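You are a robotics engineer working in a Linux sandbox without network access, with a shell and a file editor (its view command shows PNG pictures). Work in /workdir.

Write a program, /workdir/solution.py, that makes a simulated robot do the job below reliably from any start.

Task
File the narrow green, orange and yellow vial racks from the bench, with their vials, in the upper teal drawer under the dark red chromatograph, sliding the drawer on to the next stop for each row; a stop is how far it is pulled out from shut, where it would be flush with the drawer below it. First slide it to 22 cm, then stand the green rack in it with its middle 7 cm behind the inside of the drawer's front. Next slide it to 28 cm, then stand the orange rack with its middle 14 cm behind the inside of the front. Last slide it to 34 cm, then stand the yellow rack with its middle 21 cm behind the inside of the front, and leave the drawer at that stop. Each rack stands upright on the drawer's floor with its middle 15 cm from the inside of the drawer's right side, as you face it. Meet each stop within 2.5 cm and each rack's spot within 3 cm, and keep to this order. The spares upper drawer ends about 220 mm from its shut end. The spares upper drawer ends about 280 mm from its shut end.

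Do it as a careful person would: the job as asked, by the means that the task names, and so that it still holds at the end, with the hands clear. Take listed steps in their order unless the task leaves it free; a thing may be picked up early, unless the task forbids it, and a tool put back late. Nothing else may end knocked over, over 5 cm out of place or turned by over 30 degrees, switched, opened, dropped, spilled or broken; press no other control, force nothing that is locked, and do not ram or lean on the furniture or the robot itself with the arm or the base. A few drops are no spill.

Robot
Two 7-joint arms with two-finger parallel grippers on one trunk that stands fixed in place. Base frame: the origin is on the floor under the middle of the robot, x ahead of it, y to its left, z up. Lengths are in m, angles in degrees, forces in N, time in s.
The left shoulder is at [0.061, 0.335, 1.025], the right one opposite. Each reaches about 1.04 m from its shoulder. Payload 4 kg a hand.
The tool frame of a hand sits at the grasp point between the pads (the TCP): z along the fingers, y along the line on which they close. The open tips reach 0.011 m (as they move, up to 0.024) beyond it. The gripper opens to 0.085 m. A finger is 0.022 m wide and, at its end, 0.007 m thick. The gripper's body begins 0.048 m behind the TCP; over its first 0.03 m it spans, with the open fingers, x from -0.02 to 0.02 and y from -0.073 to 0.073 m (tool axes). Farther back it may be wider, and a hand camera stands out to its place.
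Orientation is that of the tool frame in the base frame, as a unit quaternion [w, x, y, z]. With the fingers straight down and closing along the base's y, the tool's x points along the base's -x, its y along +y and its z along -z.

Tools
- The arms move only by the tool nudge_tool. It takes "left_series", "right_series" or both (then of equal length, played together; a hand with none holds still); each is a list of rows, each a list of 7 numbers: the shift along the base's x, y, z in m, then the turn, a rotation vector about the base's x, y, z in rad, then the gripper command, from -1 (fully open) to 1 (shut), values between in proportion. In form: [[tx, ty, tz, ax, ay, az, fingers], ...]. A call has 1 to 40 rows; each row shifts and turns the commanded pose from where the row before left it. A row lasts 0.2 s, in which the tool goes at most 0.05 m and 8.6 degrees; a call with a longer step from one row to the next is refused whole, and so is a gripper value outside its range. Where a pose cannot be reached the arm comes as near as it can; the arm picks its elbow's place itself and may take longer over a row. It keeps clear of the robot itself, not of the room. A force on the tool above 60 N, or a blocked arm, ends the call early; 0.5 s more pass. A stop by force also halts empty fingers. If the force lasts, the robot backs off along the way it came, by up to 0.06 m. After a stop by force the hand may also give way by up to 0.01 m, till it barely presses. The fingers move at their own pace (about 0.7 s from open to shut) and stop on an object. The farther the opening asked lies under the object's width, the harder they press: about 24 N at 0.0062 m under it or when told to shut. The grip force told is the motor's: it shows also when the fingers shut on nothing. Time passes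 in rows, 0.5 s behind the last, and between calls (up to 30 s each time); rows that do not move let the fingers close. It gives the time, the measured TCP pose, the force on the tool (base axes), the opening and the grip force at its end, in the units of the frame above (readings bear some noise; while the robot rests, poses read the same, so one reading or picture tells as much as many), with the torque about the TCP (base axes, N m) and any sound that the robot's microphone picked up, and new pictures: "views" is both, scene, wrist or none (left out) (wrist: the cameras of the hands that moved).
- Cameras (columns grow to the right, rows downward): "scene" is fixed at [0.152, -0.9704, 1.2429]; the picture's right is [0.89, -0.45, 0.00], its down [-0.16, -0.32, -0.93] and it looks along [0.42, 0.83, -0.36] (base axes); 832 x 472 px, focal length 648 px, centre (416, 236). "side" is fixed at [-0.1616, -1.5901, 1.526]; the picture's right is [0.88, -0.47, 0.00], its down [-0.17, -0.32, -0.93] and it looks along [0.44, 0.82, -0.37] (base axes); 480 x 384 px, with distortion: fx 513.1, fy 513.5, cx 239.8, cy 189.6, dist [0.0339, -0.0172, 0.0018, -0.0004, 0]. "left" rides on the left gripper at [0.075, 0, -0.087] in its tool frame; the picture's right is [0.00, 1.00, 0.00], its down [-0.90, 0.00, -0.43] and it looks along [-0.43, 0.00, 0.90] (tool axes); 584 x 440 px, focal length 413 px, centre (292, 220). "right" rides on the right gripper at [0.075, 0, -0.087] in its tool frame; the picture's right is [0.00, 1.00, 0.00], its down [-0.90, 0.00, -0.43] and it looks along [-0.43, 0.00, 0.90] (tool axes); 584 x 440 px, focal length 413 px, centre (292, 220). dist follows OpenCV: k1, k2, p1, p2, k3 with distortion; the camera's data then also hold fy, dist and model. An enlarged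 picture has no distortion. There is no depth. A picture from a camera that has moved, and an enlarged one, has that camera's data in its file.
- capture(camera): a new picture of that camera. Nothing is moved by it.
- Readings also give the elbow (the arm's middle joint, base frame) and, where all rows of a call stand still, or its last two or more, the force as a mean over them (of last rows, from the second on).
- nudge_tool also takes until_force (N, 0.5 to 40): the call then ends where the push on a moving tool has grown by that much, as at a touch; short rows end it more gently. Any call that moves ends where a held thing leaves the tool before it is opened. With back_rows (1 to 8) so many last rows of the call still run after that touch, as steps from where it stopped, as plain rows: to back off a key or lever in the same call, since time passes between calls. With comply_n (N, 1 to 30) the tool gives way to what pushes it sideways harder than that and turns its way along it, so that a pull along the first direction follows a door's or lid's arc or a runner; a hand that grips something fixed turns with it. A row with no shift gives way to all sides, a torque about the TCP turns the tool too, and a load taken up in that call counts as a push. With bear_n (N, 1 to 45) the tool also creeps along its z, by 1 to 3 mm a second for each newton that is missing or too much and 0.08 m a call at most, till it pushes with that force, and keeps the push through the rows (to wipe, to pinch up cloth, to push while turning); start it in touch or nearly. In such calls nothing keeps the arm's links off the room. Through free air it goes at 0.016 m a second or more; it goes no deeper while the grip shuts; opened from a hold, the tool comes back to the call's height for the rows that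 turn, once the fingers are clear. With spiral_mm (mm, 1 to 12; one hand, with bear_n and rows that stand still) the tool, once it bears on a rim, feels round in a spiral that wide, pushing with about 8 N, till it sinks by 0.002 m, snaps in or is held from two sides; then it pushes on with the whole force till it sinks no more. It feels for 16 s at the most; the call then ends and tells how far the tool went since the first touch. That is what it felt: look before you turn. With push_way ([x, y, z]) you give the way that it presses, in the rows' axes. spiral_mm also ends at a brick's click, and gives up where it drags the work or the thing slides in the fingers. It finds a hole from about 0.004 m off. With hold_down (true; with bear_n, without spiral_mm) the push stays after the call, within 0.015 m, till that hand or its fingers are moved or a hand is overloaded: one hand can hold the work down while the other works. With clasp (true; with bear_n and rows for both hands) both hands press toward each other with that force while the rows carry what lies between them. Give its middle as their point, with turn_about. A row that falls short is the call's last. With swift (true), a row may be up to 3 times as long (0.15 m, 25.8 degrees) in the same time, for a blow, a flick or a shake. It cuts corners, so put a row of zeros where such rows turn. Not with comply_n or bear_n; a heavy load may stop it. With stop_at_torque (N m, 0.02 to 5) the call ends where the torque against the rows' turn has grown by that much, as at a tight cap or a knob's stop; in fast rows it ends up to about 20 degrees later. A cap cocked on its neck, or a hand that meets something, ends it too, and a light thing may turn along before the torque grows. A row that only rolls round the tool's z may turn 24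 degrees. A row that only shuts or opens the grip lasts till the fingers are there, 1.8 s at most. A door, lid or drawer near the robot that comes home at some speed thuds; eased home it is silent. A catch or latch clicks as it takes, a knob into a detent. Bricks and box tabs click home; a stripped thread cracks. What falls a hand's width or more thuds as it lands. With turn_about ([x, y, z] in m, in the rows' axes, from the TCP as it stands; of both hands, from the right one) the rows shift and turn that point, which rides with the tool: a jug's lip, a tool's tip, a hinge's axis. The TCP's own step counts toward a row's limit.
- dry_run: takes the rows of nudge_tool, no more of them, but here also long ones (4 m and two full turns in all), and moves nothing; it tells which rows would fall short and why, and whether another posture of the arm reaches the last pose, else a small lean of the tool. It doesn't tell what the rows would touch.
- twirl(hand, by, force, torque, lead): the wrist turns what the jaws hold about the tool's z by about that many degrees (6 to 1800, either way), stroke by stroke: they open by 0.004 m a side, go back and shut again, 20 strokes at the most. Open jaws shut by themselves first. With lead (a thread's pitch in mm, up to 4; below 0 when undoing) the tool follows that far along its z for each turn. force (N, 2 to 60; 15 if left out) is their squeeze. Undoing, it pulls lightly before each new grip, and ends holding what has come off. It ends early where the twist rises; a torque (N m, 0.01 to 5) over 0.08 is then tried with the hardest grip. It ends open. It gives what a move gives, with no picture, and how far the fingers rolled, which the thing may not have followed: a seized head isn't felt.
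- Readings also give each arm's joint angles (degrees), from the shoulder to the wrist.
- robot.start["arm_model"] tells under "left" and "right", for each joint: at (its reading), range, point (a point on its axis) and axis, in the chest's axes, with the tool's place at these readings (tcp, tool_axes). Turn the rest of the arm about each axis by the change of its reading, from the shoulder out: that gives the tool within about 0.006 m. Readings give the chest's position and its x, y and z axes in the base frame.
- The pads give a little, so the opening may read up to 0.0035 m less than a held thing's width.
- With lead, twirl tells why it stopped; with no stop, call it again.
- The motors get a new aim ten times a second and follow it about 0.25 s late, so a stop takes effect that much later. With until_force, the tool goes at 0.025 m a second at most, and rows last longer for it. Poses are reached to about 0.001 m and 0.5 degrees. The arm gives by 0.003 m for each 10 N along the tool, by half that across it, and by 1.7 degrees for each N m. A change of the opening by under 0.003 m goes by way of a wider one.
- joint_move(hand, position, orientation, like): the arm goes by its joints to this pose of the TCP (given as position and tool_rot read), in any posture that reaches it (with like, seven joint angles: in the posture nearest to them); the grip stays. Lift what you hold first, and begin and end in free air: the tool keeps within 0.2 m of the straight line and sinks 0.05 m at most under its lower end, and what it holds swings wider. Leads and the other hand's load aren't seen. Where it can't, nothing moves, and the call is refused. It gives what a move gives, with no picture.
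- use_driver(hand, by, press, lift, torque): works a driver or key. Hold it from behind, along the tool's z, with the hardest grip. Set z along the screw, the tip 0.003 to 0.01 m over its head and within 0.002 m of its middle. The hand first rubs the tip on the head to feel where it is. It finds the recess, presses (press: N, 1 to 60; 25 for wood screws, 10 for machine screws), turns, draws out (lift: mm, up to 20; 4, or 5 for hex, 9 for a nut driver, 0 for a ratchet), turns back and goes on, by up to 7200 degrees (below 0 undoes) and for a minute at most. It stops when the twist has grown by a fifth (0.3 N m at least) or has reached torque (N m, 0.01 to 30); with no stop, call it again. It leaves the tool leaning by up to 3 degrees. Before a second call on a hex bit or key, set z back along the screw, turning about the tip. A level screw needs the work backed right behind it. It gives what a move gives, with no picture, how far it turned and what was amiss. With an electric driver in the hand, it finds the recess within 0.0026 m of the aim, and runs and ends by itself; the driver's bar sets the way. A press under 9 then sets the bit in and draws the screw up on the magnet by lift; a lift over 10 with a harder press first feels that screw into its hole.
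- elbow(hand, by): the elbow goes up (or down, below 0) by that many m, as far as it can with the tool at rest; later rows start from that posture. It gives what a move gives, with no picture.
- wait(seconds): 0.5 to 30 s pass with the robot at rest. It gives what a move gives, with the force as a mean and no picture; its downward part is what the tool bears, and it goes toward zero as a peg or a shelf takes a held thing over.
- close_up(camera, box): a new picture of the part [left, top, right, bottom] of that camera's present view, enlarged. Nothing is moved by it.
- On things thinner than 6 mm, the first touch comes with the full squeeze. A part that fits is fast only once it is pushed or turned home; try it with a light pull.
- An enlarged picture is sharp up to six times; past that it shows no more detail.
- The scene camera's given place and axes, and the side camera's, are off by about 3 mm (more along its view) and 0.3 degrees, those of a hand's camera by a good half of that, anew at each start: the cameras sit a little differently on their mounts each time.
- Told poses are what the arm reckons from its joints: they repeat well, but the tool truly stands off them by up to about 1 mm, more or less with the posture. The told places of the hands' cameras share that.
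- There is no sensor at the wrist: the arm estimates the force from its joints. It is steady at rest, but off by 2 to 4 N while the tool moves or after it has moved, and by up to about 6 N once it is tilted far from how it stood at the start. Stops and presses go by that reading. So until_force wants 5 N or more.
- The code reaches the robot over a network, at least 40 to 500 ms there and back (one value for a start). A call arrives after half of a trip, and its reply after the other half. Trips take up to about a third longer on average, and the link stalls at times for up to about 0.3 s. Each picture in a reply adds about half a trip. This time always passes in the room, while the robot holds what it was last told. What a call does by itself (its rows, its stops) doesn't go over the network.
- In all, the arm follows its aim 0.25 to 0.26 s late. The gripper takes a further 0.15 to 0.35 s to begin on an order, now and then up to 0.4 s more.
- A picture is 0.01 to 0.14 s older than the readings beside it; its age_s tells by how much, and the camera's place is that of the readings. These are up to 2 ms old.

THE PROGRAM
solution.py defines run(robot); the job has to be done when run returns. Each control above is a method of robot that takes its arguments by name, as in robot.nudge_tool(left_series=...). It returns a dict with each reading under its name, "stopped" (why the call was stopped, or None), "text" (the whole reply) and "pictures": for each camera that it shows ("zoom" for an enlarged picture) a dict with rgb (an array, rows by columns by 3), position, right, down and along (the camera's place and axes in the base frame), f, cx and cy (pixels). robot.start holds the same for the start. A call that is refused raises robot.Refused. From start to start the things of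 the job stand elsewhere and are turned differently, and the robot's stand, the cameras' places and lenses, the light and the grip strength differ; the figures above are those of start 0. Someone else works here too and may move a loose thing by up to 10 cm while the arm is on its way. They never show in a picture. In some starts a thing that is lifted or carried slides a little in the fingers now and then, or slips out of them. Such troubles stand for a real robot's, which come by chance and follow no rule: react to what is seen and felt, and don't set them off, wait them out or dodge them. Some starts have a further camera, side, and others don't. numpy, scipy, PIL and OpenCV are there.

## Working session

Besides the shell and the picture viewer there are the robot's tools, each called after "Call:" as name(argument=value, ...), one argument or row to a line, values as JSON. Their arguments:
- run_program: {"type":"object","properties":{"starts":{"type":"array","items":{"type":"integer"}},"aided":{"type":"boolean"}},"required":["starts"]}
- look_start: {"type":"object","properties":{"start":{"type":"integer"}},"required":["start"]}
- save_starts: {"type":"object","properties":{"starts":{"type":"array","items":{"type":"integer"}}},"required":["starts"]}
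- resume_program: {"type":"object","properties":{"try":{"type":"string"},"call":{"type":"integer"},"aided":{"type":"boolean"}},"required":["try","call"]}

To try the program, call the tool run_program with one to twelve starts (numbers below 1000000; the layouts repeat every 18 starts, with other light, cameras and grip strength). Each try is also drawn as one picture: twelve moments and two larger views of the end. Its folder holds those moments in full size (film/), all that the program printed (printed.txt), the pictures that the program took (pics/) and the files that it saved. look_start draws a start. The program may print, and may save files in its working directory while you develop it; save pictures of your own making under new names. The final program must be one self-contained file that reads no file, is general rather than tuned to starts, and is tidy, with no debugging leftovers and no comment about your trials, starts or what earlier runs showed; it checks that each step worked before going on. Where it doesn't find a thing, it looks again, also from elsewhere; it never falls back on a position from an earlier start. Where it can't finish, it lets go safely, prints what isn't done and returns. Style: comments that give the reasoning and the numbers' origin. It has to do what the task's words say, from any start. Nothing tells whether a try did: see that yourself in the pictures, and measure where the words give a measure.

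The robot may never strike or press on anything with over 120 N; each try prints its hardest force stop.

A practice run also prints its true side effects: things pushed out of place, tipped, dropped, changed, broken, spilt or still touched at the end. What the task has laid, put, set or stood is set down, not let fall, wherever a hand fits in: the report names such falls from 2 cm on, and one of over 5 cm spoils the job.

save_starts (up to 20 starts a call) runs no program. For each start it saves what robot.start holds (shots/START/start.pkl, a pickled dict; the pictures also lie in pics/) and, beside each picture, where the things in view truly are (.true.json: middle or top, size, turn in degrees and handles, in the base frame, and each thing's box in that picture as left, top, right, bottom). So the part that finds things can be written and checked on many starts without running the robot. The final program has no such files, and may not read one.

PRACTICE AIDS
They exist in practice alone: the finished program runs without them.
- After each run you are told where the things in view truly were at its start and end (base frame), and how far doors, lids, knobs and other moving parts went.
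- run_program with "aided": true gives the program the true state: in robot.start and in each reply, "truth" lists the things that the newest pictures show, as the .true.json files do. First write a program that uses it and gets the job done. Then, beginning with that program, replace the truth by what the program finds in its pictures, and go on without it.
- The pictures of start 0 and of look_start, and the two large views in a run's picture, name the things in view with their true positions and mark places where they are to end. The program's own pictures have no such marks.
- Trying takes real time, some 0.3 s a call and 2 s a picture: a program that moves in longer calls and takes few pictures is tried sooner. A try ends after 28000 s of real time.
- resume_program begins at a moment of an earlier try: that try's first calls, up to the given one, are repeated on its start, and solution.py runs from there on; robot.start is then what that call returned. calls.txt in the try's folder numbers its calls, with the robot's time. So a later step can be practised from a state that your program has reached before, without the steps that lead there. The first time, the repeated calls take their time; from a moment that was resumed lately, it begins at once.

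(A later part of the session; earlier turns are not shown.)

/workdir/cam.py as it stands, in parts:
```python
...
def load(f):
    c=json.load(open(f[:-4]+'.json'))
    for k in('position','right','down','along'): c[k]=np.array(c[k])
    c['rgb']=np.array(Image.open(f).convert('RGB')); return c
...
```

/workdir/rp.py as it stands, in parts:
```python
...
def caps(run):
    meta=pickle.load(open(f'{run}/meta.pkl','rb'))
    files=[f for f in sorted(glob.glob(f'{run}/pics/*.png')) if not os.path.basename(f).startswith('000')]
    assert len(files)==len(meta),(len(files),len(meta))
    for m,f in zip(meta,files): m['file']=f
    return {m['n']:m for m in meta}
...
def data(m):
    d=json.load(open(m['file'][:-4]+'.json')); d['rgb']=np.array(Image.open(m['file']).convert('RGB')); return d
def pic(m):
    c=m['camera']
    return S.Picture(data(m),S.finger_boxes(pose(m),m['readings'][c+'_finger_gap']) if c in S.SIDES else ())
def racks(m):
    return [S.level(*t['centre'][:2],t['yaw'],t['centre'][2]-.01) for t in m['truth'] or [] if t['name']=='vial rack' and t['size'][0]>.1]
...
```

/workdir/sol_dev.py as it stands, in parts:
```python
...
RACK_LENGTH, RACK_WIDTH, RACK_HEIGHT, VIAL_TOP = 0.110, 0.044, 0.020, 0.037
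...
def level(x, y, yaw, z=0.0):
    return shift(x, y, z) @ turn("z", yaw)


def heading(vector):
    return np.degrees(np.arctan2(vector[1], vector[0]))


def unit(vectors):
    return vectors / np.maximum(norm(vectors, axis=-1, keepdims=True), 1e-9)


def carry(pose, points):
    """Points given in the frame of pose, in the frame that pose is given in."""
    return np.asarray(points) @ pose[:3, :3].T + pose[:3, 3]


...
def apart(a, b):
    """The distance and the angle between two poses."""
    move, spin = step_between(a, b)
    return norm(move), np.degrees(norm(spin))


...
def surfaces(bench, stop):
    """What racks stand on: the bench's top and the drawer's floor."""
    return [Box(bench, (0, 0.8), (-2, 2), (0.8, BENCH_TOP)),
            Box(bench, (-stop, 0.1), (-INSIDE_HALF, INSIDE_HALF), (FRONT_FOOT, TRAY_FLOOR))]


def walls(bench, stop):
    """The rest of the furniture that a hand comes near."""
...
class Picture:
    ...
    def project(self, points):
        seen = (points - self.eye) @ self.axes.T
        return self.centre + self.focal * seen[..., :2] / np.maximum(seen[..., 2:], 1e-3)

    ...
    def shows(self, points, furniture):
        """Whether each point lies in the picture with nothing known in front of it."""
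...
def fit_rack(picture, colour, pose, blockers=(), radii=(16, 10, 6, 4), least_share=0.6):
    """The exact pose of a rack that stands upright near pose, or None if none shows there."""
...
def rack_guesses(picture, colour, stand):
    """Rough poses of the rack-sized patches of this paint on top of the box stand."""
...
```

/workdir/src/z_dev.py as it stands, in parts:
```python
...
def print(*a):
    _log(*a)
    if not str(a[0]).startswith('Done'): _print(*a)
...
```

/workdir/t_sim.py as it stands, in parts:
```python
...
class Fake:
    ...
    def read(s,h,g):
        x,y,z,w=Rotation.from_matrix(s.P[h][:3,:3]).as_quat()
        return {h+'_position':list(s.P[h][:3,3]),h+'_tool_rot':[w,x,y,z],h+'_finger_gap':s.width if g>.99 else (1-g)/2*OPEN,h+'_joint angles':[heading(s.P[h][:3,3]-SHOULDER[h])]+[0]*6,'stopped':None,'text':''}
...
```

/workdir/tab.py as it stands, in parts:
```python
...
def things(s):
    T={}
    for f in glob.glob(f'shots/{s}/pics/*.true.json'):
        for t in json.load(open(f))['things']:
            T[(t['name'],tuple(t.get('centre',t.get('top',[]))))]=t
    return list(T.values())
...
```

Call:
run_program(
  starts=[54,100,101,102,103,104,105,106,107,108,109,110],
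  aided=true,
)

```text
start 54: the program ran to its end; ended at 314 s after 162 calls; force stops 0; side effects: none; picture: runs/014_start54/film.png
truly, at the start (base frame, m): spares upper drawer middle [0.76, -0.061, 0.734], slid to 0.08 (shut 0.0, open 0.36); vial rack middle [0.732, -0.215, 0.885], turned 0.0 degrees; spares upper drawer top [0.83, -0.061, 0.708], turned -90.0 degrees; vial rack middle [0.73, -0.34, 0.885], turned -90.0 degrees; vial rack middle [0.73, -0.48, 0.885], turned -90.0 degrees; autosampler vial middle [0.719, -0.524, 0.896], turned -180.0 degrees; autosampler vial middle [0.719, -0.436, 0.896], turned -180.0 degrees; autosampler vial middle [0.741, -0.502, 0.896], turned -180.0 degrees; autosampler vial middle [0.741, -0.48, 0.896], turned -180.0 degrees; autosampler vial middle [0.741, -0.436, 0.896], turned -180.0 degrees; autosampler vial middle [0.719, -0.384, 0.896], turned -180.0 degrees; autosampler vial middle [0.719, -0.362, 0.896], turned -180.0 degrees; flame chromatograph power switch middle [0.675, -0.081, 0.944], turned to 20.0 degrees (shut 0.0, open 20.0); autosampler vial middle [0.741, -0.34, 0.896], turned -180.0 degrees; autosampler vial middle [0.71, -0.226, 0.896], turned -90.0 degrees; autosampler vial middle [0.732, -0.226, 0.896], turned -90.0 degrees
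truly, at the end (base frame, m): spares upper drawer middle [0.502, -0.061, 0.734], slid to 0.3384 (shut 0.0, open 0.36); vial rack middle [0.418, -0.256, 0.718], turned 90.0 degrees; spares upper drawer top [0.572, -0.061, 0.708], turned -90.0 degrees; vial rack middle [0.487, -0.254, 0.718], turned -90.0 degrees; vial rack middle [0.56, -0.254, 0.718], turned -90.0 degrees
truly, parts that move: spares upper drawer slides from 0 (shut) to 360 (open) mm: 80 at the start, 80 to 338.4 on the way, 338.4 at the end; flame chromatograph power switch turns from 0 (shut) to 20 (open) degrees: 20 at the start, 20 to 20 on the way, 20 at the end; flame chromatograph oven door turns from 0 (shut) to 105 (open) degrees: 0 at the start, 0 to 0 on the way, 0 at the end; flame chromatograph flame key slides from 0 (shut) to 2 (open) mm: -0 at the start, -0 to -0 on the way, -0 at the end; flame chromatograph cool key slides from 0 (shut) to 2 (open) mm: -0 at the start, -0 to -0 on the way, -0 at the end; flame chromatograph start key slides from 0 (shut) to 2 (open) mm: -0 at the start, -0 to -0 on the way, -0 at the end; flame chromatograph stop key slides from 0 (shut) to 2 (open) mm: -0 at the start, -0 to -0 on the way, -0 at the end
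The drawer stands 8.0 cm out.
Setback: the right hand did not get through: stopped in row 4 (right hand): the held thing left the tool; the commanded pose is now the measured one.
cpu 9

start 100: the program ran to its end; ended at 307 s after 157 calls; force stops 0; side effects: none; picture: runs/014_start100/film.png
truly, at the start (base frame, m): spares upper drawer middle [0.76, 0.139, 0.734], slid to 0.08 (shut 0.0, open 0.36); vial rack middle [0.707, -0.001, 0.885], turned 0.0 degrees; vial rack middle [0.73, -0.14, 0.885], turned -90.0 degrees; vial rack middle [0.73, -0.28, 0.885], turned -90.0 degrees; flame chromatograph flame key middle [0.677, 0.141, 1.187], slid to -0.0 (shut 0.0, open 0.002); flame chromatograph cool key middle [0.677, 0.097, 1.187], slid to -0.0 (shut 0.0, open 0.002); flame chromatograph start key middle [0.677, 0.141, 1.217], slid to -0.0 (shut 0.0, open 0.002); flame chromatograph stop key middle [0.677, 0.097, 1.217], slid to -0.0 (shut 0.0, open 0.002); flame chromatograph power switch middle [0.675, 0.119, 0.944], turned to 20.0 degrees (shut 0.0, open 20.0); flame chromatograph oven door middle [0.697, 0.393, 1.106], turned to 0.0 degrees (shut 0.0, open 105.0); autosampler vial middle [0.685, -0.012, 0.896], turned -90.0 degrees
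truly, at the end (base frame, m): spares upper drawer middle [0.508, 0.139, 0.734], slid to 0.3316 (shut 0.0, open 0.36); vial rack middle [0.427, -0.054, 0.718], turned -90.0 degrees; spares upper drawer top [0.578, 0.139, 0.708], turned -90.0 degrees; vial rack middle [0.494, -0.054, 0.718], turned -90.0 degrees; vial rack middle [0.567, -0.053, 0.718], turned -90.0 degrees; flame chromatograph oven door middle [0.697, 0.393, 1.106], turned to 0.0 degrees (shut 0.0, open 105.0); documents upper drawer key middle [0.644, -0.645, 0.806], turned to -0.0 degrees (shut 0.0, open 90.0)
truly, parts that move: spares upper drawer slides from 0 (shut) to 360 (open) mm: 80 at the start, 80 to 331.6 on the way, 331.6 at the end; flame chromatograph flame key slides from 0 (shut) to 2 (open) mm: -0 at the start, -0 to -0 on the way, -0 at the end; flame chromatograph cool key slides from 0 (shut) to 2 (open) mm: -0 at the start, -0 to -0 on the way, -0 at the end; flame chromatograph start key slides from 0 (shut) to 2 (open) mm: -0 at the start, -0 to -0 on the way, -0 at the end; flame chromatograph stop key slides from 0 (shut) to 2 (open) mm: -0 at the start, -0 to -0 on the way, -0 at the end; flame chromatograph power switch turns from 0 (shut) to 20 (open) degrees: 20 at the start, 20 to 20 on the way, 20 at the end; flame chromatograph oven door turns from 0 (shut) to 105 (open) degrees: 0 at the start, 0 to 0 on the way, 0 at the end; documents upper drawer key turns from 0 (shut) to 90 (open) degrees: -0 at the start, -0 to -0 on the way, -0 at the end
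The drawer stands 8.5 cm out.
cpu 10

start 101: the program ran to its end; ended at 269 s after 137 calls; force stops 0; side effects: none; picture: runs/014_start101/film.png
truly, at the start (base frame, m): spares upper drawer middle [0.71, 0.489, 0.734], slid to 0.08 (shut 0.0, open 0.36); vial rack middle [0.669, 0.313, 0.885], turned 0.0 degrees; vial rack middle [0.68, 0.21, 0.885], turned -90.0 degrees; vial rack middle [0.68, 0.07, 0.885], turned -90.0 degrees; flame chromatograph cool key middle [0.627, 0.447, 1.187], slid to -0.0 (shut 0.0, open 0.002); flame chromatograph flame key middle [0.627, 0.491, 1.187], slid to -0.0 (shut 0.0, open 0.002); flame chromatograph stop key middle [0.627, 0.447, 1.217], slid to -0.0 (shut 0.0, open 0.002); flame chromatograph start key middle [0.627, 0.491, 1.217], slid to -0.0 (shut 0.0, open 0.002); autosampler vial middle [0.669, 0.026, 0.896], turned 180.0 degrees; flame chromatograph power switch middle [0.625, 0.469, 0.944], turned to 20.0 degrees (shut 0.0, open 20.0); autosampler vial middle [0.669, 0.114, 0.896], turned 180.0 degrees; autosampler vial middle [0.691, 0.048, 0.896], turned 180.0 degrees; autosampler vial middle [0.691, 0.07, 0.896], turned 180.0 degrees; autosampler vial middle [0.669, 0.166, 0.896], turned 180.0 degrees; autosampler vial middle [0.691, 0.114, 0.896], turned 180.0 degrees; autosampler vial middle [0.669, 0.188, 0.896], turned 180.0 degrees
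truly, at the end (base frame, m): spares upper drawer middle [0.454, 0.489, 0.734], slid to 0.3361 (shut 0.0, open 0.36); vial rack middle [0.372, 0.292, 0.718], turned -90.0 degrees; spares upper drawer top [0.524, 0.489, 0.708], turned -90.0 degrees; vial rack middle [0.441, 0.296, 0.718], turned -90.0 degrees; vial rack middle [0.511, 0.295, 0.718], turned -90.0 degrees; flame chromatograph flame key middle [0.627, 0.491, 1.187], slid to -0.0 (shut 0.0, open 0.002); flame chromatograph start key middle [0.627, 0.491, 1.217], slid to -0.0 (shut 0.0, open 0.002); flame chromatograph oven door middle [0.647, 0.742, 1.106], turned to 0.0 degrees (shut 0.0, open 105.0); flame chromatograph cool key middle [0.627, 0.447, 1.187], slid to -0.0 (shut 0.0, open 0.002); flame chromatograph stop key middle [0.627, 0.447, 1.217], slid to -0.0 (shut 0.0, open 0.002); flame chromatograph power switch middle [0.625, 0.469, 0.944], turned to 20.0 degrees (shut 0.0, open 20.0); computer mouse middle [0.725, -0.69, 0.894], turned -80.0 degrees
truly, parts that move: spares upper drawer slides from 0 (shut) to 360 (open) mm: 80 at the start, 80 to 336.1 on the way, 336.1 at the end; flame chromatograph cool key slides from 0 (shut) to 2 (open) mm: -0 at the start, -0 to -0 on the way, -0 at the end; flame chromatograph flame key slides from 0 (shut) to 2 (open) mm: -0 at the start, -0 to -0 on the way, -0 at the end; flame chromatograph stop key slides from 0 (shut) to 2 (open) mm: -0 at the start, -0 to -0 on the way, -0 at the end; flame chromatograph start key slides from 0 (shut) to 2 (open) mm: -0 at the start, -0 to -0 on the way, -0 at the end; flame chromatograph power switch turns from 0 (shut) to 20 (open) degrees: 20 at the start, 20 to 20 on the way, 20 at the end; flame chromatograph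 oven door turns from 0 (shut) to 105 (open) degrees: 0 at the start, 0 to 0 on the way, 0 at the end; documents upper drawer key turns from 0 (shut) to 90 (open) degrees: -0 at the start, -0 to -0 on the way, -0 at the end
The drawer stands 8.8 cm out.
cpu 6

start 102: the program ran to its end; ended at 237 s after 139 calls; force stops 0; side effects: none; picture: runs/014_start102/film.png
truly, at the start (base frame, m): spares upper drawer middle [0.81, 0.289, 0.734], slid to 0.08 (shut 0.0, open 0.36); vial rack middle [0.778, 0.12, 0.885], turned 0.0 degrees; vial rack middle [0.78, 0.01, 0.885], turned -90.0 degrees; vial rack middle [0.78, -0.13, 0.885], turned -90.0 degrees; flame chromatograph power switch middle [0.725, 0.269, 0.944], turned to 20.0 degrees (shut 0.0, open 20.0); flame chromatograph oven door middle [0.747, 0.542, 1.106], turned to 0.0 degrees (shut 0.0, open 105.0); autosampler vial middle [0.769, -0.174, 0.896], turned 180.0 degrees; autosampler vial middle [0.791, -0.13, 0.896], turned 180.0 degrees; flame chromatograph flame key middle [0.727, 0.291, 1.187], slid to -0.0 (shut 0.0, open 0.002); autosampler vial middle [0.791, -0.152, 0.896], turned 180.0 degrees; flame chromatograph cool key middle [0.727, 0.247, 1.187], slid to -0.0 (shut 0.0, open 0.002); flame chromatograph start key middle [0.727, 0.291, 1.217], slid to -0.0 (shut 0.0, open 0.002); autosampler vial middle [0.822, 0.131, 0.896], turned -90.0 degrees; flame chromatograph stop key middle [0.727, 0.247, 1.217], slid to -0.0 (shut 0.0, open 0.002); vial rack middle [0.9, 0.14, 0.885], turned -93.0 degrees; autosampler vial middle [0.887, 0.107, 0.897], turned -90.0 degrees
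truly, at the end (base frame, m): spares upper drawer middle [0.554, 0.289, 0.734], slid to 0.3356 (shut 0.0, open 0.36); vial rack middle [0.469, 0.1, 0.718], turned 89.0 degrees; spares upper drawer top [0.624, 0.289, 0.708], turned -90.0 degrees; vial rack middle [0.537, 0.098, 0.718], turned 89.0 degrees; vial rack middle [0.612, 0.1, 0.718], turned -90.0 degrees; flame chromatograph oven door middle [0.747, 0.542, 1.106], turned to 0.0 degrees (shut 0.0, open 105.0)
truly, parts that move: spares upper drawer slides from 0 (shut) to 360 (open) mm: 80 at the start, 80 to 335.6 on the way, 335.6 at the end; flame chromatograph power switch turns from 0 (shut) to 20 (open) degrees: 20 at the start, 20 to 20 on the way, 20 at the end; flame chromatograph oven door turns from 0 (shut) to 105 (open) degrees: 0 at the start, 0 to 0 on the way, 0 at the end; flame chromatograph flame key slides from 0 (shut) to 2 (open) mm: -0 at the start, -0 to -0 on the way, -0 at the end; flame chromatograph cool key slides from 0 (shut) to 2 (open) mm: -0 at the start, -0 to -0 on the way, -0 at the end; flame chromatograph start key slides from 0 (shut) to 2 (open) mm: -0 at the start, -0 to -0 on the way, -0 at the end; flame chromatograph stop key slides from 0 (shut) to 2 (open) mm: -0 at the start, -0 to -0 on the way, -0 at the end; documents upper drawer key turns from 0 (shut) to 90 (open) degrees: -0 at the start, -0 to -0 on the way, -0 at the end
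The drawer stands 8.2 cm out.
cpu 7

start 103: the program ran to its end; ended at 276 s after 164 calls; force stops 0; side effects: none; picture: runs/014_start103/film.png
truly, at the start (base frame, m): spares upper drawer middle [0.76, -0.061, 0.734], slid to 0.08 (shut 0.0, open 0.36); vial rack middle [0.7, -0.202, 0.885], turned 0.0 degrees; vial rack middle [0.73, -0.34, 0.885], turned -90.0 degrees; vial rack middle [0.73, -0.48, 0.885], turned -90.0 degrees; autosampler vial middle [0.719, -0.384, 0.896], turned 180.0 degrees; autosampler vial middle [0.719, -0.362, 0.896], turned 180.0 degrees; autosampler vial middle [0.719, -0.436, 0.896], turned 180.0 degrees; autosampler vial middle [0.741, -0.34, 0.896], turned 180.0 degrees; autosampler vial middle [0.741, -0.436, 0.896], turned 180.0 degrees; autosampler vial middle [0.678, -0.213, 0.896], turned -90.0 degrees; flame chromatograph oven door middle [0.697, 0.192, 1.106], turned to 0.0 degrees (shut 0.0, open 105.0); autosampler vial middle [0.741, -0.48, 0.896], turned 180.0 degrees; autosampler vial middle [0.719, -0.524, 0.896], turned 180.0 degrees; autosampler vial middle [0.741, -0.502, 0.896], turned 180.0 degrees; autosampler vial middle [0.7, -0.213, 0.896], turned -90.0 degrees; autosampler vial middle [0.744, -0.191, 0.896], turned -90.0 degrees
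truly, at the end (base frame, m): spares upper drawer middle [0.502, -0.061, 0.734], slid to 0.3384 (shut 0.0, open 0.36); vial rack middle [0.418, -0.257, 0.718], turned 90.0 degrees; spares upper drawer top [0.572, -0.061, 0.708], turned -90.0 degrees; vial rack middle [0.49, -0.256, 0.718], turned -90.0 degrees; vial rack middle [0.559, -0.256, 0.718], turned -90.0 degrees
truly, parts that move: spares upper drawer slides from 0 (shut) to 360 (open) mm: 80 at the start, 79.8 to 338.4 on the way, 338.4 at the end; flame chromatograph oven door turns from 0 (shut) to 105 (open) degrees: 0 at the start, 0 to 0 on the way, 0 at the end; flame chromatograph flame key slides from 0 (shut) to 2 (open) mm: -0 at the start, -0 to -0 on the way, -0 at the end; flame chromatograph start key slides from 0 (shut) to 2 (open) mm: -0 at the start, -0 to -0 on the way, -0 at the end; flame chromatograph cool key slides from 0 (shut) to 2 (open) mm: -0 at the start, -0 to -0 on the way, -0 at the end; flame chromatograph stop key slides from 0 (shut) to 2 (open) mm: -0 at the start, -0 to -0 on the way, -0 at the end; flame chromatograph power switch turns from 0 (shut) to 20 (open) degrees: 20 at the start, 20 to 20 on the way, 20 at the end
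The drawer stands 8.1 cm out.
Setback: the right hand did not get through: stopped in row 9 (right hand): the held thing left the tool; the commanded pose is now the measured one.
cpu 9

start 104: the program ran to its end; ended at 263 s after 151 calls; force stops 0; side effects: none; picture: runs/014_start104/film.png
truly, at the start (base frame, m): spares upper drawer middle [0.81, 0.089, 0.734], slid to 0.08 (shut 0.0, open 0.36); vial rack middle [0.781, -0.033, 0.885], turned 0.0 degrees; spares upper drawer top [0.88, 0.089, 0.708], turned -90.0 degrees; vial rack middle [0.78, -0.19, 0.885], turned -90.0 degrees; vial rack middle [0.78, -0.33, 0.885], turned -90.0 degrees; autosampler vial middle [0.791, -0.19, 0.896], turned 180.0 degrees; flame chromatograph power switch middle [0.725, 0.069, 0.944], turned to 20.0 degrees (shut 0.0, open 20.0); flame chromatograph oven door middle [0.747, 0.342, 1.106], turned to 0.0 degrees (shut 0.0, open 105.0); flame chromatograph flame key middle [0.727, 0.091, 1.187], slid to -0.0 (shut 0.0, open 0.002); flame chromatograph cool key middle [0.727, 0.047, 1.187], slid to -0.0 (shut 0.0, open 0.002); flame chromatograph stop key middle [0.727, 0.047, 1.217], slid to -0.0 (shut 0.0, open 0.002)
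truly, at the end (base frame, m): spares upper drawer middle [0.554, 0.089, 0.734], slid to 0.3361 (shut 0.0, open 0.36); vial rack middle [0.47, -0.103, 0.718], turned -90.0 degrees; spares upper drawer top [0.624, 0.089, 0.708], turned -90.0 degrees; vial rack middle [0.539, -0.109, 0.718], turned -90.0 degrees; vial rack middle [0.611, -0.107, 0.718], turned -90.0 degrees
truly, parts that move: spares upper drawer slides from 0 (shut) to 360 (open) mm: 80 at the start, 80 to 336.1 on the way, 336.1 at the end; flame chromatograph power switch turns from 0 (shut) to 20 (open) degrees: 20 at the start, 20 to 20 on the way, 20 at the end; flame chromatograph oven door turns from 0 (shut) to 105 (open) degrees: 0 at the start, 0 to 0 on the way, 0 at the end; flame chromatograph flame key slides from 0 (shut) to 2 (open) mm: -0 at the start, -0 to -0 on the way, -0 at the end; flame chromatograph cool key slides from 0 (shut) to 2 (open) mm: -0 at the start, -0 to -0 on the way, -0 at the end; flame chromatograph stop key slides from 0 (shut) to 2 (open) mm: -0 at the start, -0 to -0 on the way, -0 at the end; documents upper drawer key turns from 0 (shut) to 90 (open) degrees: -0 at the start, -0 to -0 on the way, -0 at the end; spares lower drawer slides from 0 (shut) to 360 (open) mm: 0 at the start, 0 to 0 on the way, 0 at the end
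The drawer stands 8.1 cm out.
cpu 10

start 105: the program ran to its end; ended at 323 s after 176 calls; force stops 0; side effects: none; picture: runs/014_start105/film.png
truly, at the start (base frame, m): spares upper drawer middle [0.91, 0.189, 0.734], slid to 0.08 (shut 0.0, open 0.36); vial rack middle [0.873, 0.047, 0.885], turned 0.0 degrees; vial rack middle [0.88, -0.09, 0.885], turned -90.0 degrees; vial rack middle [0.88, -0.23, 0.885], turned -90.0 degrees; flame chromatograph flame key middle [0.827, 0.191, 1.187], slid to -0.0 (shut 0.0, open 0.002); flame chromatograph cool key middle [0.827, 0.147, 1.187], slid to -0.0 (shut 0.0, open 0.002); flame chromatograph power switch middle [0.825, 0.169, 0.944], turned to 20.0 degrees (shut 0.0, open 20.0); flame chromatograph start key middle [0.827, 0.191, 1.217], slid to -0.0 (shut 0.0, open 0.002); flame chromatograph stop key middle [0.827, 0.147, 1.217], slid to -0.0 (shut 0.0, open 0.002)
truly, at the end (base frame, m): spares upper drawer middle [0.648, 0.189, 0.734], slid to 0.342 (shut 0.0, open 0.36); vial rack middle [0.564, -0.009, 0.718], turned -90.0 degrees; vial rack middle [0.63, -0.004, 0.718], turned -90.0 degrees; vial rack middle [0.701, -0.004, 0.718], turned -90.0 degrees
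truly, parts that move: spares upper drawer slides from 0 (shut) to 360 (open) mm: 80 at the start, 80 to 342 on the way, 342 at the end; flame chromatograph flame key slides from 0 (shut) to 2 (open) mm: -0 at the start, -0 to -0 on the way, -0 at the end; flame chromatograph cool key slides from 0 (shut) to 2 (open) mm: -0 at the start, -0 to -0 on the way, -0 at the end; flame chromatograph power switch turns from 0 (shut) to 20 (open) degrees: 20 at the start, 20 to 20 on the way, 20 at the end; flame chromatograph start key slides from 0 (shut) to 2 (open) mm: -0 at the start, -0 to -0 on the way, -0 at the end; flame chromatograph stop key slides from 0 (shut) to 2 (open) mm: -0 at the start, -0 to -0 on the way, -0 at the end; flame chromatograph oven door turns from 0 (shut) to 105 (open) degrees: 0 at the start, 0 to 0 on the way, 0 at the end; spares lower drawer slides from 0 (shut) to 360 (open) mm: 0 at the start, 0 to 0 on the way, 0 at the end
The drawer stands 8.1 cm out.
cpu 10

start 106: the program ran to its end; ended at 319 s after 158 calls; force stops 0; side effects: none; picture: runs/014_start106/film.png
truly, at the start (base frame, m): spares upper drawer middle [0.76, -0.061, 0.734], slid to 0.08 (shut 0.0, open 0.36); vial rack middle [0.726, -0.176, 0.885], turned 0.0 degrees; vial rack middle [0.73, -0.34, 0.885], turned -90.0 degrees; vial rack middle [0.73, -0.48, 0.885], turned -90.0 degrees; flame chromatograph oven door middle [0.697, 0.192, 1.106], turned to 0.0 degrees (shut 0.0, open 105.0); autosampler vial middle [0.719, -0.362, 0.896], turned 180.0 degrees; autosampler vial middle [0.719, -0.384, 0.896], turned 180.0 degrees; flame chromatograph power switch middle [0.675, -0.081, 0.944], turned to 20.0 degrees (shut 0.0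, open 20.0); autosampler vial middle [0.741, -0.34, 0.896], turned 180.0 degrees; autosampler vial middle [0.719, -0.436, 0.896], turned 180.0 degrees; autosampler vial middle [0.704, -0.187, 0.896], turned -90.0 degrees; autosampler vial middle [0.741, -0.436, 0.896], turned 180.0 degrees; autosampler vial middle [0.726, -0.187, 0.896], turned -90.0 degrees; autosampler vial middle [0.741, -0.48, 0.896], turned 180.0 degrees; flame chromatograph flame key middle [0.677, -0.059, 1.187], slid to -0.0 (shut 0.0, open 0.002); autosampler vial middle [0.719, -0.524, 0.896], turned 180.0 degrees
truly, at the end (base frame, m): spares upper drawer middle [0.505, -0.061, 0.734], slid to 0.335 (shut 0.0, open 0.36); vial rack middle [0.423, -0.259, 0.718], turned -89.0 degrees; spares upper drawer top [0.575, -0.061, 0.708], turned -90.0 degrees; vial rack middle [0.493, -0.26, 0.718], turned -90.0 degrees; vial rack middle [0.565, -0.26, 0.718], turned -90.0 degrees
truly, parts that move: spares upper drawer slides from 0 (shut) to 360 (open) mm: 80 at the start, 80 to 335 on the way, 335 at the end; flame chromatograph oven door turns from 0 (shut) to 105 (open) degrees: 0 at the start, 0 to 0 on the way, 0 at the end; flame chromatograph power switch turns from 0 (shut) to 20 (open) degrees: 20 at the start, 20 to 20 on the way, 20 at the end; flame chromatograph flame key slides from 0 (shut) to 2 (open) mm: -0 at the start, -0 to -0 on the way, -0 at the end; flame chromatograph start key slides from 0 (shut) to 2 (open) mm: -0 at the start, -0 to -0 on the way, -0 at the end; flame chromatograph cool key slides from 0 (shut) to 2 (open) mm: -0 at the start, -0 to -0 on the way, -0 at the end; flame chromatograph stop key slides from 0 (shut) to 2 (open) mm: -0 at the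 start, -0 to -0 on the way, -0 at the end
The drawer stands 8.2 cm out.
cpu 9

start 107: the program ran to its end; ended at 307 s after 157 calls; force stops 0; side effects: none; picture: runs/014_start107/film.png
truly, at the start (base frame, m): spares upper drawer middle [0.848, -0.227, 0.734], slid to 0.08 (shut 0.0, open 0.36); vial rack middle [0.719, -0.292, 0.885], turned -45.0 degrees; vial rack middle [0.629, -0.403, 0.885], turned -135.0 degrees; vial rack middle [0.53, -0.502, 0.885], turned -135.0 degrees; flame chromatograph cool key middle [0.759, -0.198, 1.187], slid to -0.0 (shut 0.0, open 0.002); flame chromatograph flame key middle [0.79, -0.167, 1.187], slid to -0.0 (shut 0.0, open 0.002); flame chromatograph stop key middle [0.759, -0.198, 1.217], slid to -0.0 (shut 0.0, open 0.002); autosampler vial middle [0.492, -0.525, 0.896], turned 135.0 degrees; flame chromatograph start key middle [0.79, -0.167, 1.217], slid to -0.0 (shut 0.0, open 0.002); autosampler vial middle [0.554, -0.463, 0.896], turned 135.0 degrees; autosampler vial middle [0.523, -0.525, 0.896], turned 135.0 degrees; autosampler vial middle [0.538, -0.51, 0.896], turned 135.0 degrees; flame chromatograph power switch middle [0.774, -0.181, 0.944], turned to 20.0 degrees (shut 0.0, open 20.0); autosampler vial middle [0.569, -0.479, 0.896], turned 135.0 degrees; autosampler vial middle [0.591, -0.426, 0.896], turned 135.0 degrees; autosampler vial middle [0.606, -0.411, 0.896], turned 135.0 degrees
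truly, at the end (base frame, m): spares upper drawer middle [0.665, -0.044, 0.734], slid to 0.3387 (shut 0.0, open 0.36); vial rack middle [0.468, -0.12, 0.718], turned 45.0 degrees; spares upper drawer top [0.714, -0.093, 0.708], turned -135.0 degrees; vial rack middle [0.516, -0.17, 0.718], turned -136.0 degrees; vial rack middle [0.567, -0.22, 0.718], turned -135.0 degrees; mouse mat middle [0.528, -0.761, 0.876], turned -135.0 degrees; documents upper drawer key middle [0.212, -0.7, 0.806], turned to -0.0 degrees (shut 0.0, open 90.0); computer mouse middle [0.516, -0.813, 0.897], turned -110.0 degrees; documents upper drawer middle [0.34, -0.817, 0.734], slid to 0.022 (shut 0.0, open 0.36)
truly, parts that move: spares upper drawer slides from 0 (shut) to 360 (open) mm: 80 at the start, 79.7 to 338.8 on the way, 338.7 at the end; flame chromatograph cool key slides from 0 (shut) to 2 (open) mm: -0 at the start, -0 to -0 on the way, -0 at the end; flame chromatograph flame key slides from 0 (shut) to 2 (open) mm: -0 at the start, -0 to -0 on the way, -0 at the end; flame chromatograph stop key slides from 0 (shut) to 2 (open) mm: -0 at the start, -0 to -0 on the way, -0 at the end; flame chromatograph start key slides from 0 (shut) to 2 (open) mm: -0 at the start, -0 to -0 on the way, -0 at the end; flame chromatograph power switch turns from 0 (shut) to 20 (open) degrees: 20 at the start, 20 to 20 on the way, 20 at the end; documents upper drawer key turns from 0 (shut) to 90 (open) degrees: -0 at the start, -0 to -0 on the way, -0 at the end; documents upper drawer slides from 0 (shut) to 360 (open) mm: 22 at the start, 22 to 22 on the way, 22 at the end
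The drawer stands 8.1 cm out.
cpu 9

start 108: the program ran to its end; ended at 268 s after 149 calls; force stops 0; side effects: none; picture: runs/014_start108/film.png
truly, at the start (base frame, m): spares upper drawer middle [0.76, -0.061, 0.734], slid to 0.08 (shut 0.0, open 0.36); vial rack middle [0.732, -0.215, 0.885], turned 0.0 degrees; spares upper drawer top [0.83, -0.061, 0.708], turned -90.0 degrees; vial rack middle [0.73, -0.34, 0.885], turned -90.0 degrees; vial rack middle [0.73, -0.48, 0.885], turned -90.0 degrees; autosampler vial middle [0.719, -0.436, 0.896], turned 180.0 degrees; autosampler vial middle [0.719, -0.384, 0.896], turned 180.0 degrees; autosampler vial middle [0.719, -0.524, 0.896], turned 180.0 degrees; autosampler vial middle [0.741, -0.436, 0.896], turned 180.0 degrees; autosampler vial middle [0.741, -0.48, 0.896], turned 180.0 degrees; autosampler vial middle [0.719, -0.362, 0.896], turned 180.0 degrees; autosampler vial middle [0.741, -0.502, 0.896], turned 180.0 degrees; autosampler vial middle [0.741, -0.34, 0.896], turned 180.0 degrees; flame chromatograph power switch middle [0.675, -0.081, 0.944], turned to 20.0 degrees (shut 0.0, open 20.0); flame chromatograph oven door middle [0.697, 0.192, 1.106], turned to 0.0 degrees (shut 0.0, open 105.0); autosampler vial middle [0.71, -0.226, 0.896], turned -90.0 degrees
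truly, at the end (base frame, m): spares upper drawer middle [0.503, -0.061, 0.734], slid to 0.3372 (shut 0.0, open 0.36); vial rack middle [0.418, -0.259, 0.718], turned 90.0 degrees; spares upper drawer top [0.573, -0.061, 0.708], turned -90.0 degrees; vial rack middle [0.49, -0.257, 0.718], turned -90.0 degrees; vial rack middle [0.56, -0.258, 0.718], turned -90.0 degrees
truly, parts that move: spares upper drawer slides from 0 (shut) to 360 (open) mm: 80 at the start, 80 to 337.3 on the way, 337.2 at the end; flame chromatograph power switch turns from 0 (shut) to 20 (open) degrees: 20 at the start, 20 to 20 on the way, 20 at the end; flame chromatograph oven door turns from 0 (shut) to 105 (open) degrees: 0 at the start, 0 to 0 on the way, 0 at the end; flame chromatograph flame key slides from 0 (shut) to 2 (open) mm: -0 at the start, -0 to -0 on the way, -0 at the end; flame chromatograph start key slides from 0 (shut) to 2 (open) mm: -0 at the start, -0 to -0 on the way, -0 at the end; flame chromatograph cool key slides from 0 (shut) to 2 (open) mm: -0 at the start, -0 to -0 on the way, -0 at the end; flame chromatograph stop key slides from 0 (shut) to 2 (open) mm: -0 at the start, -0 to -0 on the way, -0 at the end
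The drawer stands 8.1 cm out.
cpu 8

start 109: the program ran to its end; ended at 264 s after 139 calls; force stops 0; side effects: none; picture: runs/014_start109/film.png
truly, at the start (base frame, m): spares upper drawer middle [0.81, 0.289, 0.734], slid to 0.08 (shut 0.0, open 0.36); vial rack middle [0.772, 0.126, 0.885], turned 0.0 degrees; vial rack middle [0.78, 0.01, 0.885], turned -90.0 degrees; vial rack middle [0.78, -0.13, 0.885], turned -90.0 degrees; flame chromatograph power switch middle [0.725, 0.269, 0.944], turned to 20.0 degrees (shut 0.0, open 20.0); flame chromatograph oven door middle [0.747, 0.542, 1.106], turned to 0.0 degrees (shut 0.0, open 105.0); flame chromatograph flame key middle [0.727, 0.291, 1.187], slid to -0.0 (shut 0.0, open 0.002); flame chromatograph start key middle [0.727, 0.291, 1.217], slid to -0.0 (shut 0.0, open 0.002); flame chromatograph cool key middle [0.727, 0.247, 1.187], slid to -0.0 (shut 0.0, open 0.002); autosampler vial middle [0.769, -0.012, 0.896], turned 180.0 degrees; autosampler vial middle [0.75, 0.115, 0.896], turned -90.0 degrees; autosampler vial middle [0.769, -0.034, 0.896], turned 180.0 degrees; autosampler vial middle [0.769, -0.086, 0.896], turned 180.0 degrees; flame chromatograph stop key middle [0.727, 0.247, 1.217], slid to -0.0 (shut 0.0, open 0.002); autosampler vial middle [0.772, 0.115, 0.896], turned -90.0 degrees; autosampler vial middle [0.791, 0.01, 0.896], turned 180.0 degrees
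truly, at the end (base frame, m): spares upper drawer middle [0.551, 0.289, 0.734], slid to 0.3387 (shut 0.0, open 0.36); vial rack middle [0.466, 0.099, 0.718], turned 89.0 degrees; spares upper drawer top [0.621, 0.289, 0.708], turned -90.0 degrees; vial rack middle [0.537, 0.092, 0.718], turned 92.0 degrees; vial rack middle [0.61, 0.095, 0.718], turned -91.0 degrees; flame chromatograph oven door middle [0.747, 0.542, 1.106], turned to 0.0 degrees (shut 0.0, open 105.0)
truly, parts that move: spares upper drawer slides from 0 (shut) to 360 (open) mm: 80 at the start, 80 to 338.7 on the way, 338.7 at the end; flame chromatograph power switch turns from 0 (shut) to 20 (open) degrees: 20 at the start, 20 to 20 on the way, 20 at the end; flame chromatograph oven door turns from 0 (shut) to 105 (open) degrees: 0 at the start, 0 to 0 on the way, 0 at the end; flame chromatograph flame key slides from 0 (shut) to 2 (open) mm: -0 at the start, -0 to -0 on the way, -0 at the end; flame chromatograph start key slides from 0 (shut) to 2 (open) mm: -0 at the start, -0 to -0 on the way, -0 at the end; flame chromatograph cool key slides from 0 (shut) to 2 (open) mm: -0 at the start, -0 to -0 on the way, -0 at the end; flame chromatograph stop key slides from 0 (shut) to 2 (open) mm: -0 at the start, -0 to -0 on the way, -0 at the end; documents upper drawer key turns from 0 (shut) to 90 (open) degrees: -0 at the start, -0 to -0 on the way, -0 at the end
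The drawer stands 8.1 cm out.
cpu 7

start 110: the program ran to its end; ended at 305 s after 175 calls; force stops 0; side effects: none; picture: runs/014_start110/film.png
truly, at the start (base frame, m): spares upper drawer middle [0.86, 0.339, 0.734], slid to 0.08 (shut 0.0, open 0.36); vial rack middle [0.806, 0.226, 0.885], turned 0.0 degrees; vial rack middle [0.83, 0.06, 0.885], turned -90.0 degrees; vial rack middle [0.83, -0.08, 0.885], turned -90.0 degrees; flame chromatograph flame key middle [0.777, 0.341, 1.187], slid to -0.0 (shut 0.0, open 0.002); flame chromatograph start key middle [0.777, 0.341, 1.217], slid to -0.0 (shut 0.0, open 0.002); flame chromatograph cool key middle [0.777, 0.297, 1.187], slid to -0.0 (shut 0.0, open 0.002); flame chromatograph stop key middle [0.777, 0.297, 1.217], slid to -0.0 (shut 0.0, open 0.002); flame chromatograph oven door middle [0.797, 0.592, 1.106], turned to 0.0 degrees (shut 0.0, open 105.0); flame chromatograph power switch middle [0.775, 0.319, 0.944], turned to 20.0 degrees (shut 0.0, open 20.0); autosampler vial middle [0.819, -0.036, 0.896], turned 180.0 degrees; autosampler vial middle [0.819, -0.124, 0.896], turned 180.0 degrees; autosampler vial middle [0.819, 0.016, 0.896], turned 180.0 degrees; autosampler vial middle [0.819, 0.038, 0.896], turned 180.0 degrees; autosampler vial middle [0.841, -0.08, 0.896], turned 180.0 degrees; autosampler vial middle [0.841, -0.036, 0.896], turned 180.0 degrees
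truly, at the end (base frame, m): spares upper drawer middle [0.601, 0.339, 0.734], slid to 0.3387 (shut 0.0, open 0.36); vial rack middle [0.518, 0.145, 0.718], turned 90.0 degrees; spares upper drawer top [0.671, 0.339, 0.708], turned -90.0 degrees; vial rack middle [0.585, 0.151, 0.718], turned 90.0 degrees; vial rack middle [0.663, 0.151, 0.718], turned -90.0 degrees
truly, parts that move: spares upper drawer slides from 0 (shut) to 360 (open) mm: 80 at the start, 80 to 338.7 on the way, 338.7 at the end; flame chromatograph flame key slides from 0 (shut) to 2 (open) mm: -0 at the start, -0 to -0 on the way, -0 at the end; flame chromatograph start key slides from 0 (shut) to 2 (open) mm: -0 at the start, -0 to -0 on the way, -0 at the end; flame chromatograph cool key slides from 0 (shut) to 2 (open) mm: -0 at the start, -0 to -0 on the way, -0 at the end; flame chromatograph stop key slides from 0 (shut) to 2 (open) mm: -0 at the start, -0 to -0 on the way, -0 at the end; flame chromatograph oven door turns from 0 (shut) to 105 (open) degrees: 0 at the start, 0 to 0 on the way, 0 at the end; flame chromatograph power switch turns from 0 (shut) to 20 (open) degrees: 20 at the start, 20 to 20 on the way, 20 at the end; spares lower drawer slides from 0 (shut) to 360 (open) mm: 0 at the start, 0 to 0 on the way, 0 at the end
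The drawer stands 8.1 cm out.
cpu 11
```

```bash
cd /workdir && export OPENBLAS_NUM_THREADS=1; cat > t_collect.py <<'EOF'
# collect the far views (those used by note_racks) with fitted rack poses
import sys,re,pickle
from rp import *
from sol_dev import *
from tab import things
out=[]
for run in sys.argv[2:]:
    s=int(run.split('start')[1]); dr=[t for t in things(s%18) if t['name']=='spares upper drawer' and 'handles' in t][0]
    u=-unit(np.array(dr['axis'])); h=np.array(dr['handles'][0])+.108*u; B=level(*h[:2],heading(u))
    C=caps(run); L=open(run+'/log.txt').read().split('\n')
    ns=[(int(a.split()[0]),a) for a,b in zip(L,L[1:]) if 'PIC' in a and re.match(r'   fit (green|orange|yellow)',b)]
    for n,a in ns:
        m=C[n]; p=pic(m)
        if m['readings'][m['camera']+'_finger_gap']<.084: continue
        t=re.search(r'PIC \w+ \[([\d.]+)',a); stop=float(t.group(1)) if t else .3
        for stand in surfaces(B,stop):
            for col in ('green','orange','yellow'):
                for g in rack_guesses(p,col,stand):
                    r=fit_rack(p,col,g,surfaces(B,stop)+walls(B,stop))
                    if r is not None and any(apart(r,q)[0]<.012 for q in racks(m)) and norm(p.eye-r[:3,3])>.25:
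                        out.append((run,n,col,r,B,stop)); break
pickle.dump(out,open(sys.argv[1],'wb')); print(len(out))
EOF
python3 t_collect.py /tmp/c1.pkl runs/014* runs/009* & python3 t_collect.py /tmp/c2.pkl runs/010* runs/011*; wait
python3 - <<'EOF'
import pickle,cv2
from rp import *
from sol_dev import *
O=pickle.load(open('/tmp/c1.pkl','rb'))+pickle.load(open('/tmp/c2.pkl','rb'))
rng=np.random.default_rng(0); tiles=[]
for col in ('green','orange','yellow'):
    Q=[o for o in O if o[2]==col]
    for i in rng.choice(len(Q),12 if col=='green' else 6,replace=False):
        run,n,col,r,B,stop=Q[i]; m=caps(run)[n]; p=pic(m); rgb=data(m)['rgb']
        c=p.project(r[:3,3]+[0,0,.02]); t=cv2.getRectSubPix(rgb,(150,150),tuple(map(float,c))); t=cv2.resize(t,(300,300),interpolation=cv2.INTER_CUBIC)
        for x,y in product(np.arange(-2,3)*.022,(-.011,.011)):
            q=(p.project(carry(r,[x,y,VIAL_TOP]))-c)*2+149.5; cv2.circle(t,tuple(int(round(v)) for v in q),1,(255,0,255),-1)
        tiles.append(t)
Image.fromarray(np.vstack([np.hstack(tiles[i:i+6]) for i in range(0,24,6)])).save('pics/dbg.png')
EOF
```

```text
395
543
```

View /workdir/pics/dbg.png

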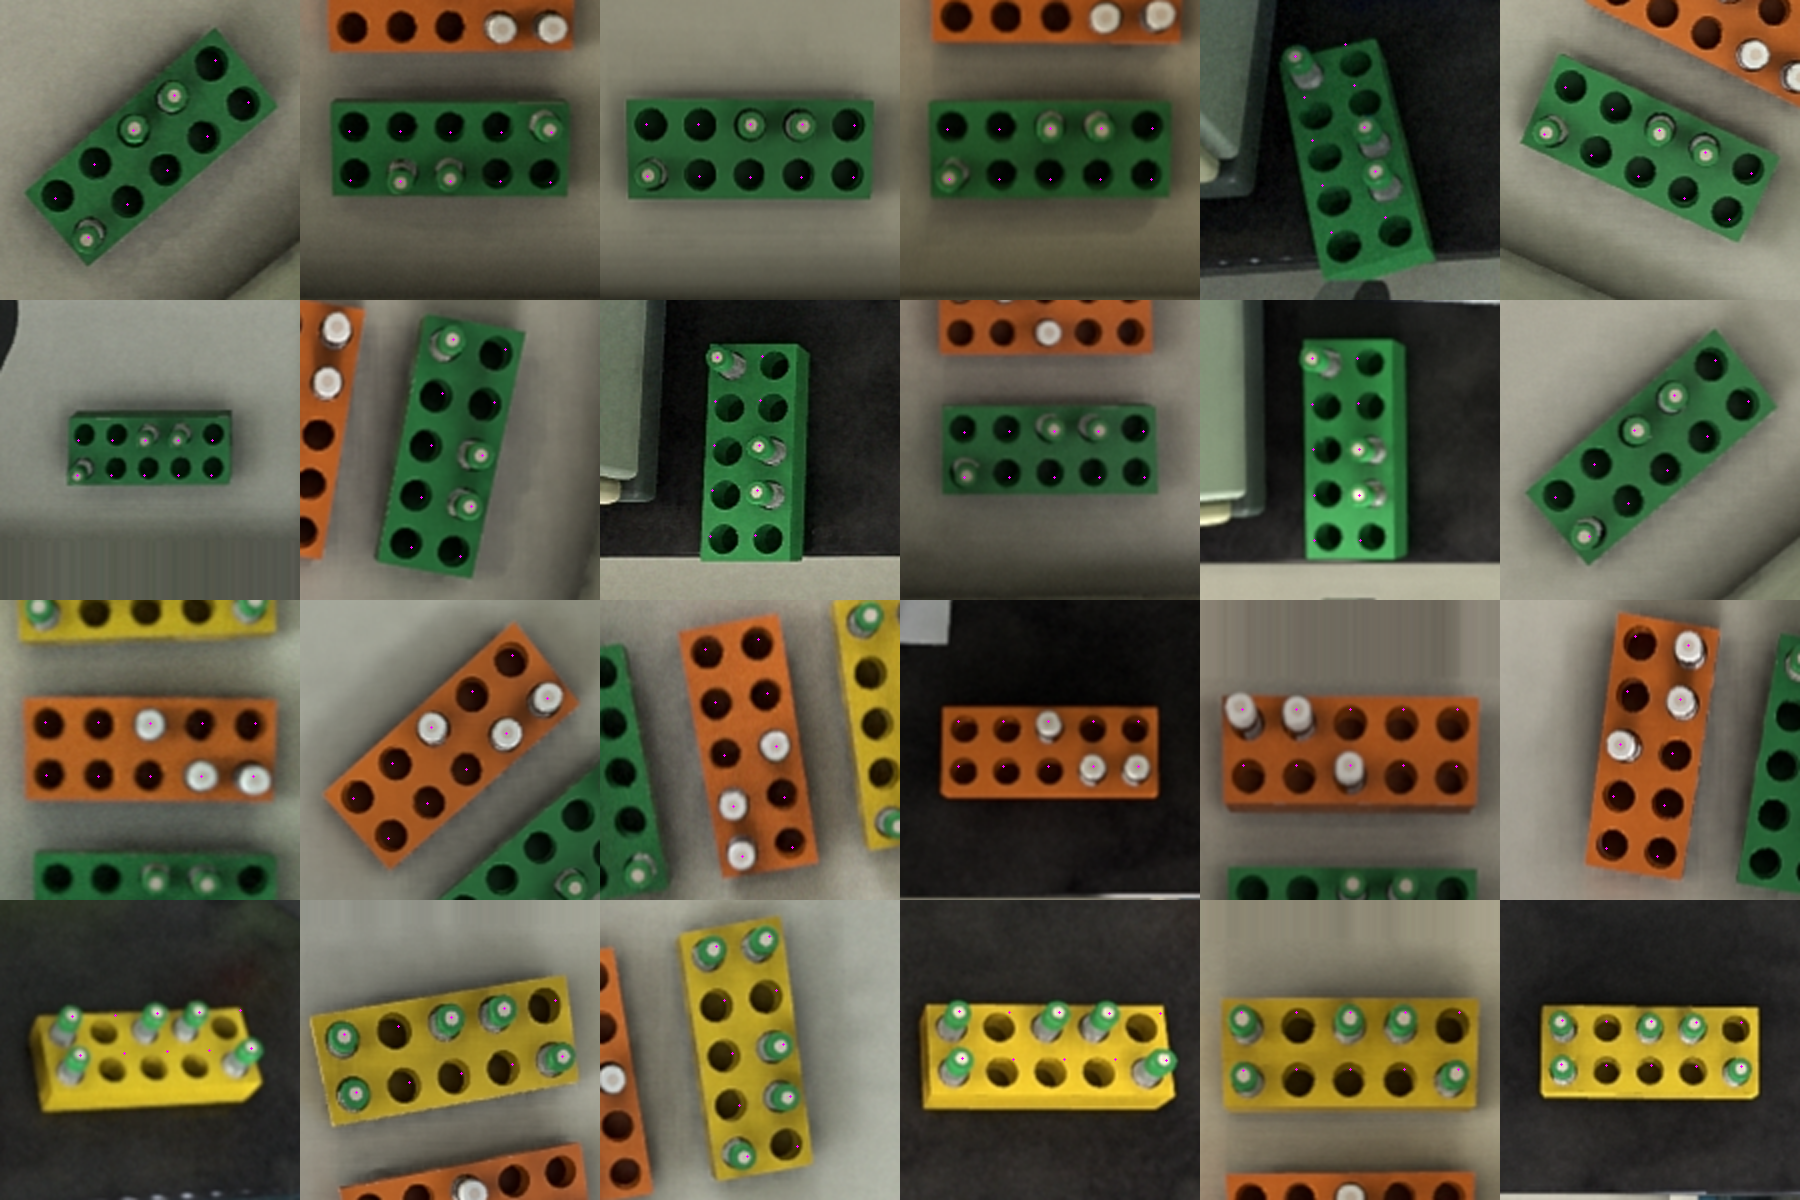

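```bash
cd /workdir && export OPENBLAS_NUM_THREADS=1; cat > t_vial.py <<'EOF'
import pickle,cv2
from rp import *
from sol_dev import *
np.set_printoptions(precision=2,suppress=True,linewidth=200)
O=pickle.load(open('/tmp/c1.pkl','rb'))+pickle.load(open('/tmp/c2.pkl','rb'))
F=[];last=None
for run,n,col,r,B,stop in O:
    if (run,n)!=last: m=caps(run)[n]; p=pic(m); last=(run,n)
    H=np.array(list(product(np.arange(-2,3)*.022,(-.011,.011),np.linspace(.02,.037,6))))
    pale=p.hsv[...,2]*(1-p.hsv[...,1])
    s=lambda im,P: map_coordinates(im,p.project(carry(r,P)).T[::-1],order=1,mode='nearest')
    mid=[(x,0,.02) for x in (-.033,-.011,.011,.033)]
    shown=p.shows(carry(r,H),surfaces(B,stop)+walls(B,stop)).all()
    ang=np.degrees(np.arccos(unit(p.eye-r[:3,3])[2]))
    F.append((run,n,col,s(pale,H).reshape(10,6),s(p.hsv[...,2],H).reshape(10,6),np.median(s(pale,mid)),np.median(s(p.hsv[...,2],mid)),shown,ang))
pickle.dump(F,open('/tmp/vf.pkl','wb'))
EOF
python3 t_vial.py; python3 - <<'EOF'
import pickle,numpy as np
np.set_printoptions(precision=2,suppress=True,linewidth=200)
F=pickle.load(open('/tmp/vf.pkl','rb')); N=dict(green=3,orange=3,yellow=5)
print('shown',np.mean([f[7] for f in F]),'ang',np.percentile([f[8] for f in F],[50,90,99,100]))
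for name,fn in dict(mouth=lambda f:f[3][:,0]/f[6],mean=lambda f:f[3].mean(1)/f[6],cap=lambda f:f[3][:,-1]/f[6],capd=lambda f:(f[3][:,-1]-f[5])/f[6],meand=lambda f:(f[3].mean(1)-f[5])/f[6],low=lambda f:(f[3][:,:3].mean(1)-f[5])/f[6],sat=lambda f:f[3].mean(1)/f[4].mean(1)).items():
    for col in N:
        A=np.array([np.sort(fn(f))[::-1][N[col]-1:N[col]+1] for f in F if f[2]==col and f[7]])
        print(name,col,len(A),'full',np.percentile(A[:,0],[0,1,50]),'empty',np.percentile(A[:,1],[50,99,100]))
EOF
```

```text
shown 0.9808102345415778 ang [10.61 26.81 35.69 36.58]
mouth green 304 full [0.18 0.29 0.7 ] empty [0.07 0.14 0.16]
mouth orange 326 full [0.03 0.09 0.95] empty [0.04 0.08 0.09]
mouth yellow 290 full [0.23 0.24 0.35] empty [0.03 0.07 0.07]
mean green 304 full [0.53 0.58 1.06] empty [0.07 0.3  0.33]
mean orange 326 full [0.49 0.54 0.95] empty [0.04 0.14 0.16]
mean yellow 290 full [0.3  0.43 0.56] empty [0.07 0.16 0.17]
cap green 304 full [0.84 0.85 1.34] empty [0.11 0.64 0.71]
cap orange 326 full [0.75 0.77 0.91] empty [0.06 0.27 0.3 ]
cap yellow 290 full [0.33 0.41 0.86] empty [0.19 0.32 0.37]
capd green 304 full [0.26 0.37 0.91] empty [-0.32  0.27  0.34]
capd orange 326 full [0.59 0.6  0.71] empty [-0.15  0.08  0.11]
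capd yellow 290 full [0.12 0.19 0.68] empty [0.02 0.1  0.17]
meand green 304 full [-0.05  0.14  0.63] empty [-0.35 -0.08 -0.04]
meand orange 326 full [0.23 0.33 0.75] empty [-0.15 -0.05 -0.04]
meand yellow 290 full [0.09 0.21 0.37] empty [-0.13 -0.04 -0.02]
low green 304 full [-0.08 -0.08  0.38] empty [-0.35 -0.2  -0.18]
low orange 326 full [-0.1   0.02  0.75] empty [-0.16 -0.1  -0.09]
low yellow 290 full [0.06 0.07 0.19] empty [-0.15 -0.11 -0.11]
sat green 304 full [0.56 0.57 0.75] empty [0.35 0.52 0.59]
sat orange 326 full [0.73 0.74 0.88] empty [0.14 0.26 0.29]
sat yellow 290 full [0.56 0.57 0.67] empty [0.14 0.24 0.24]
```

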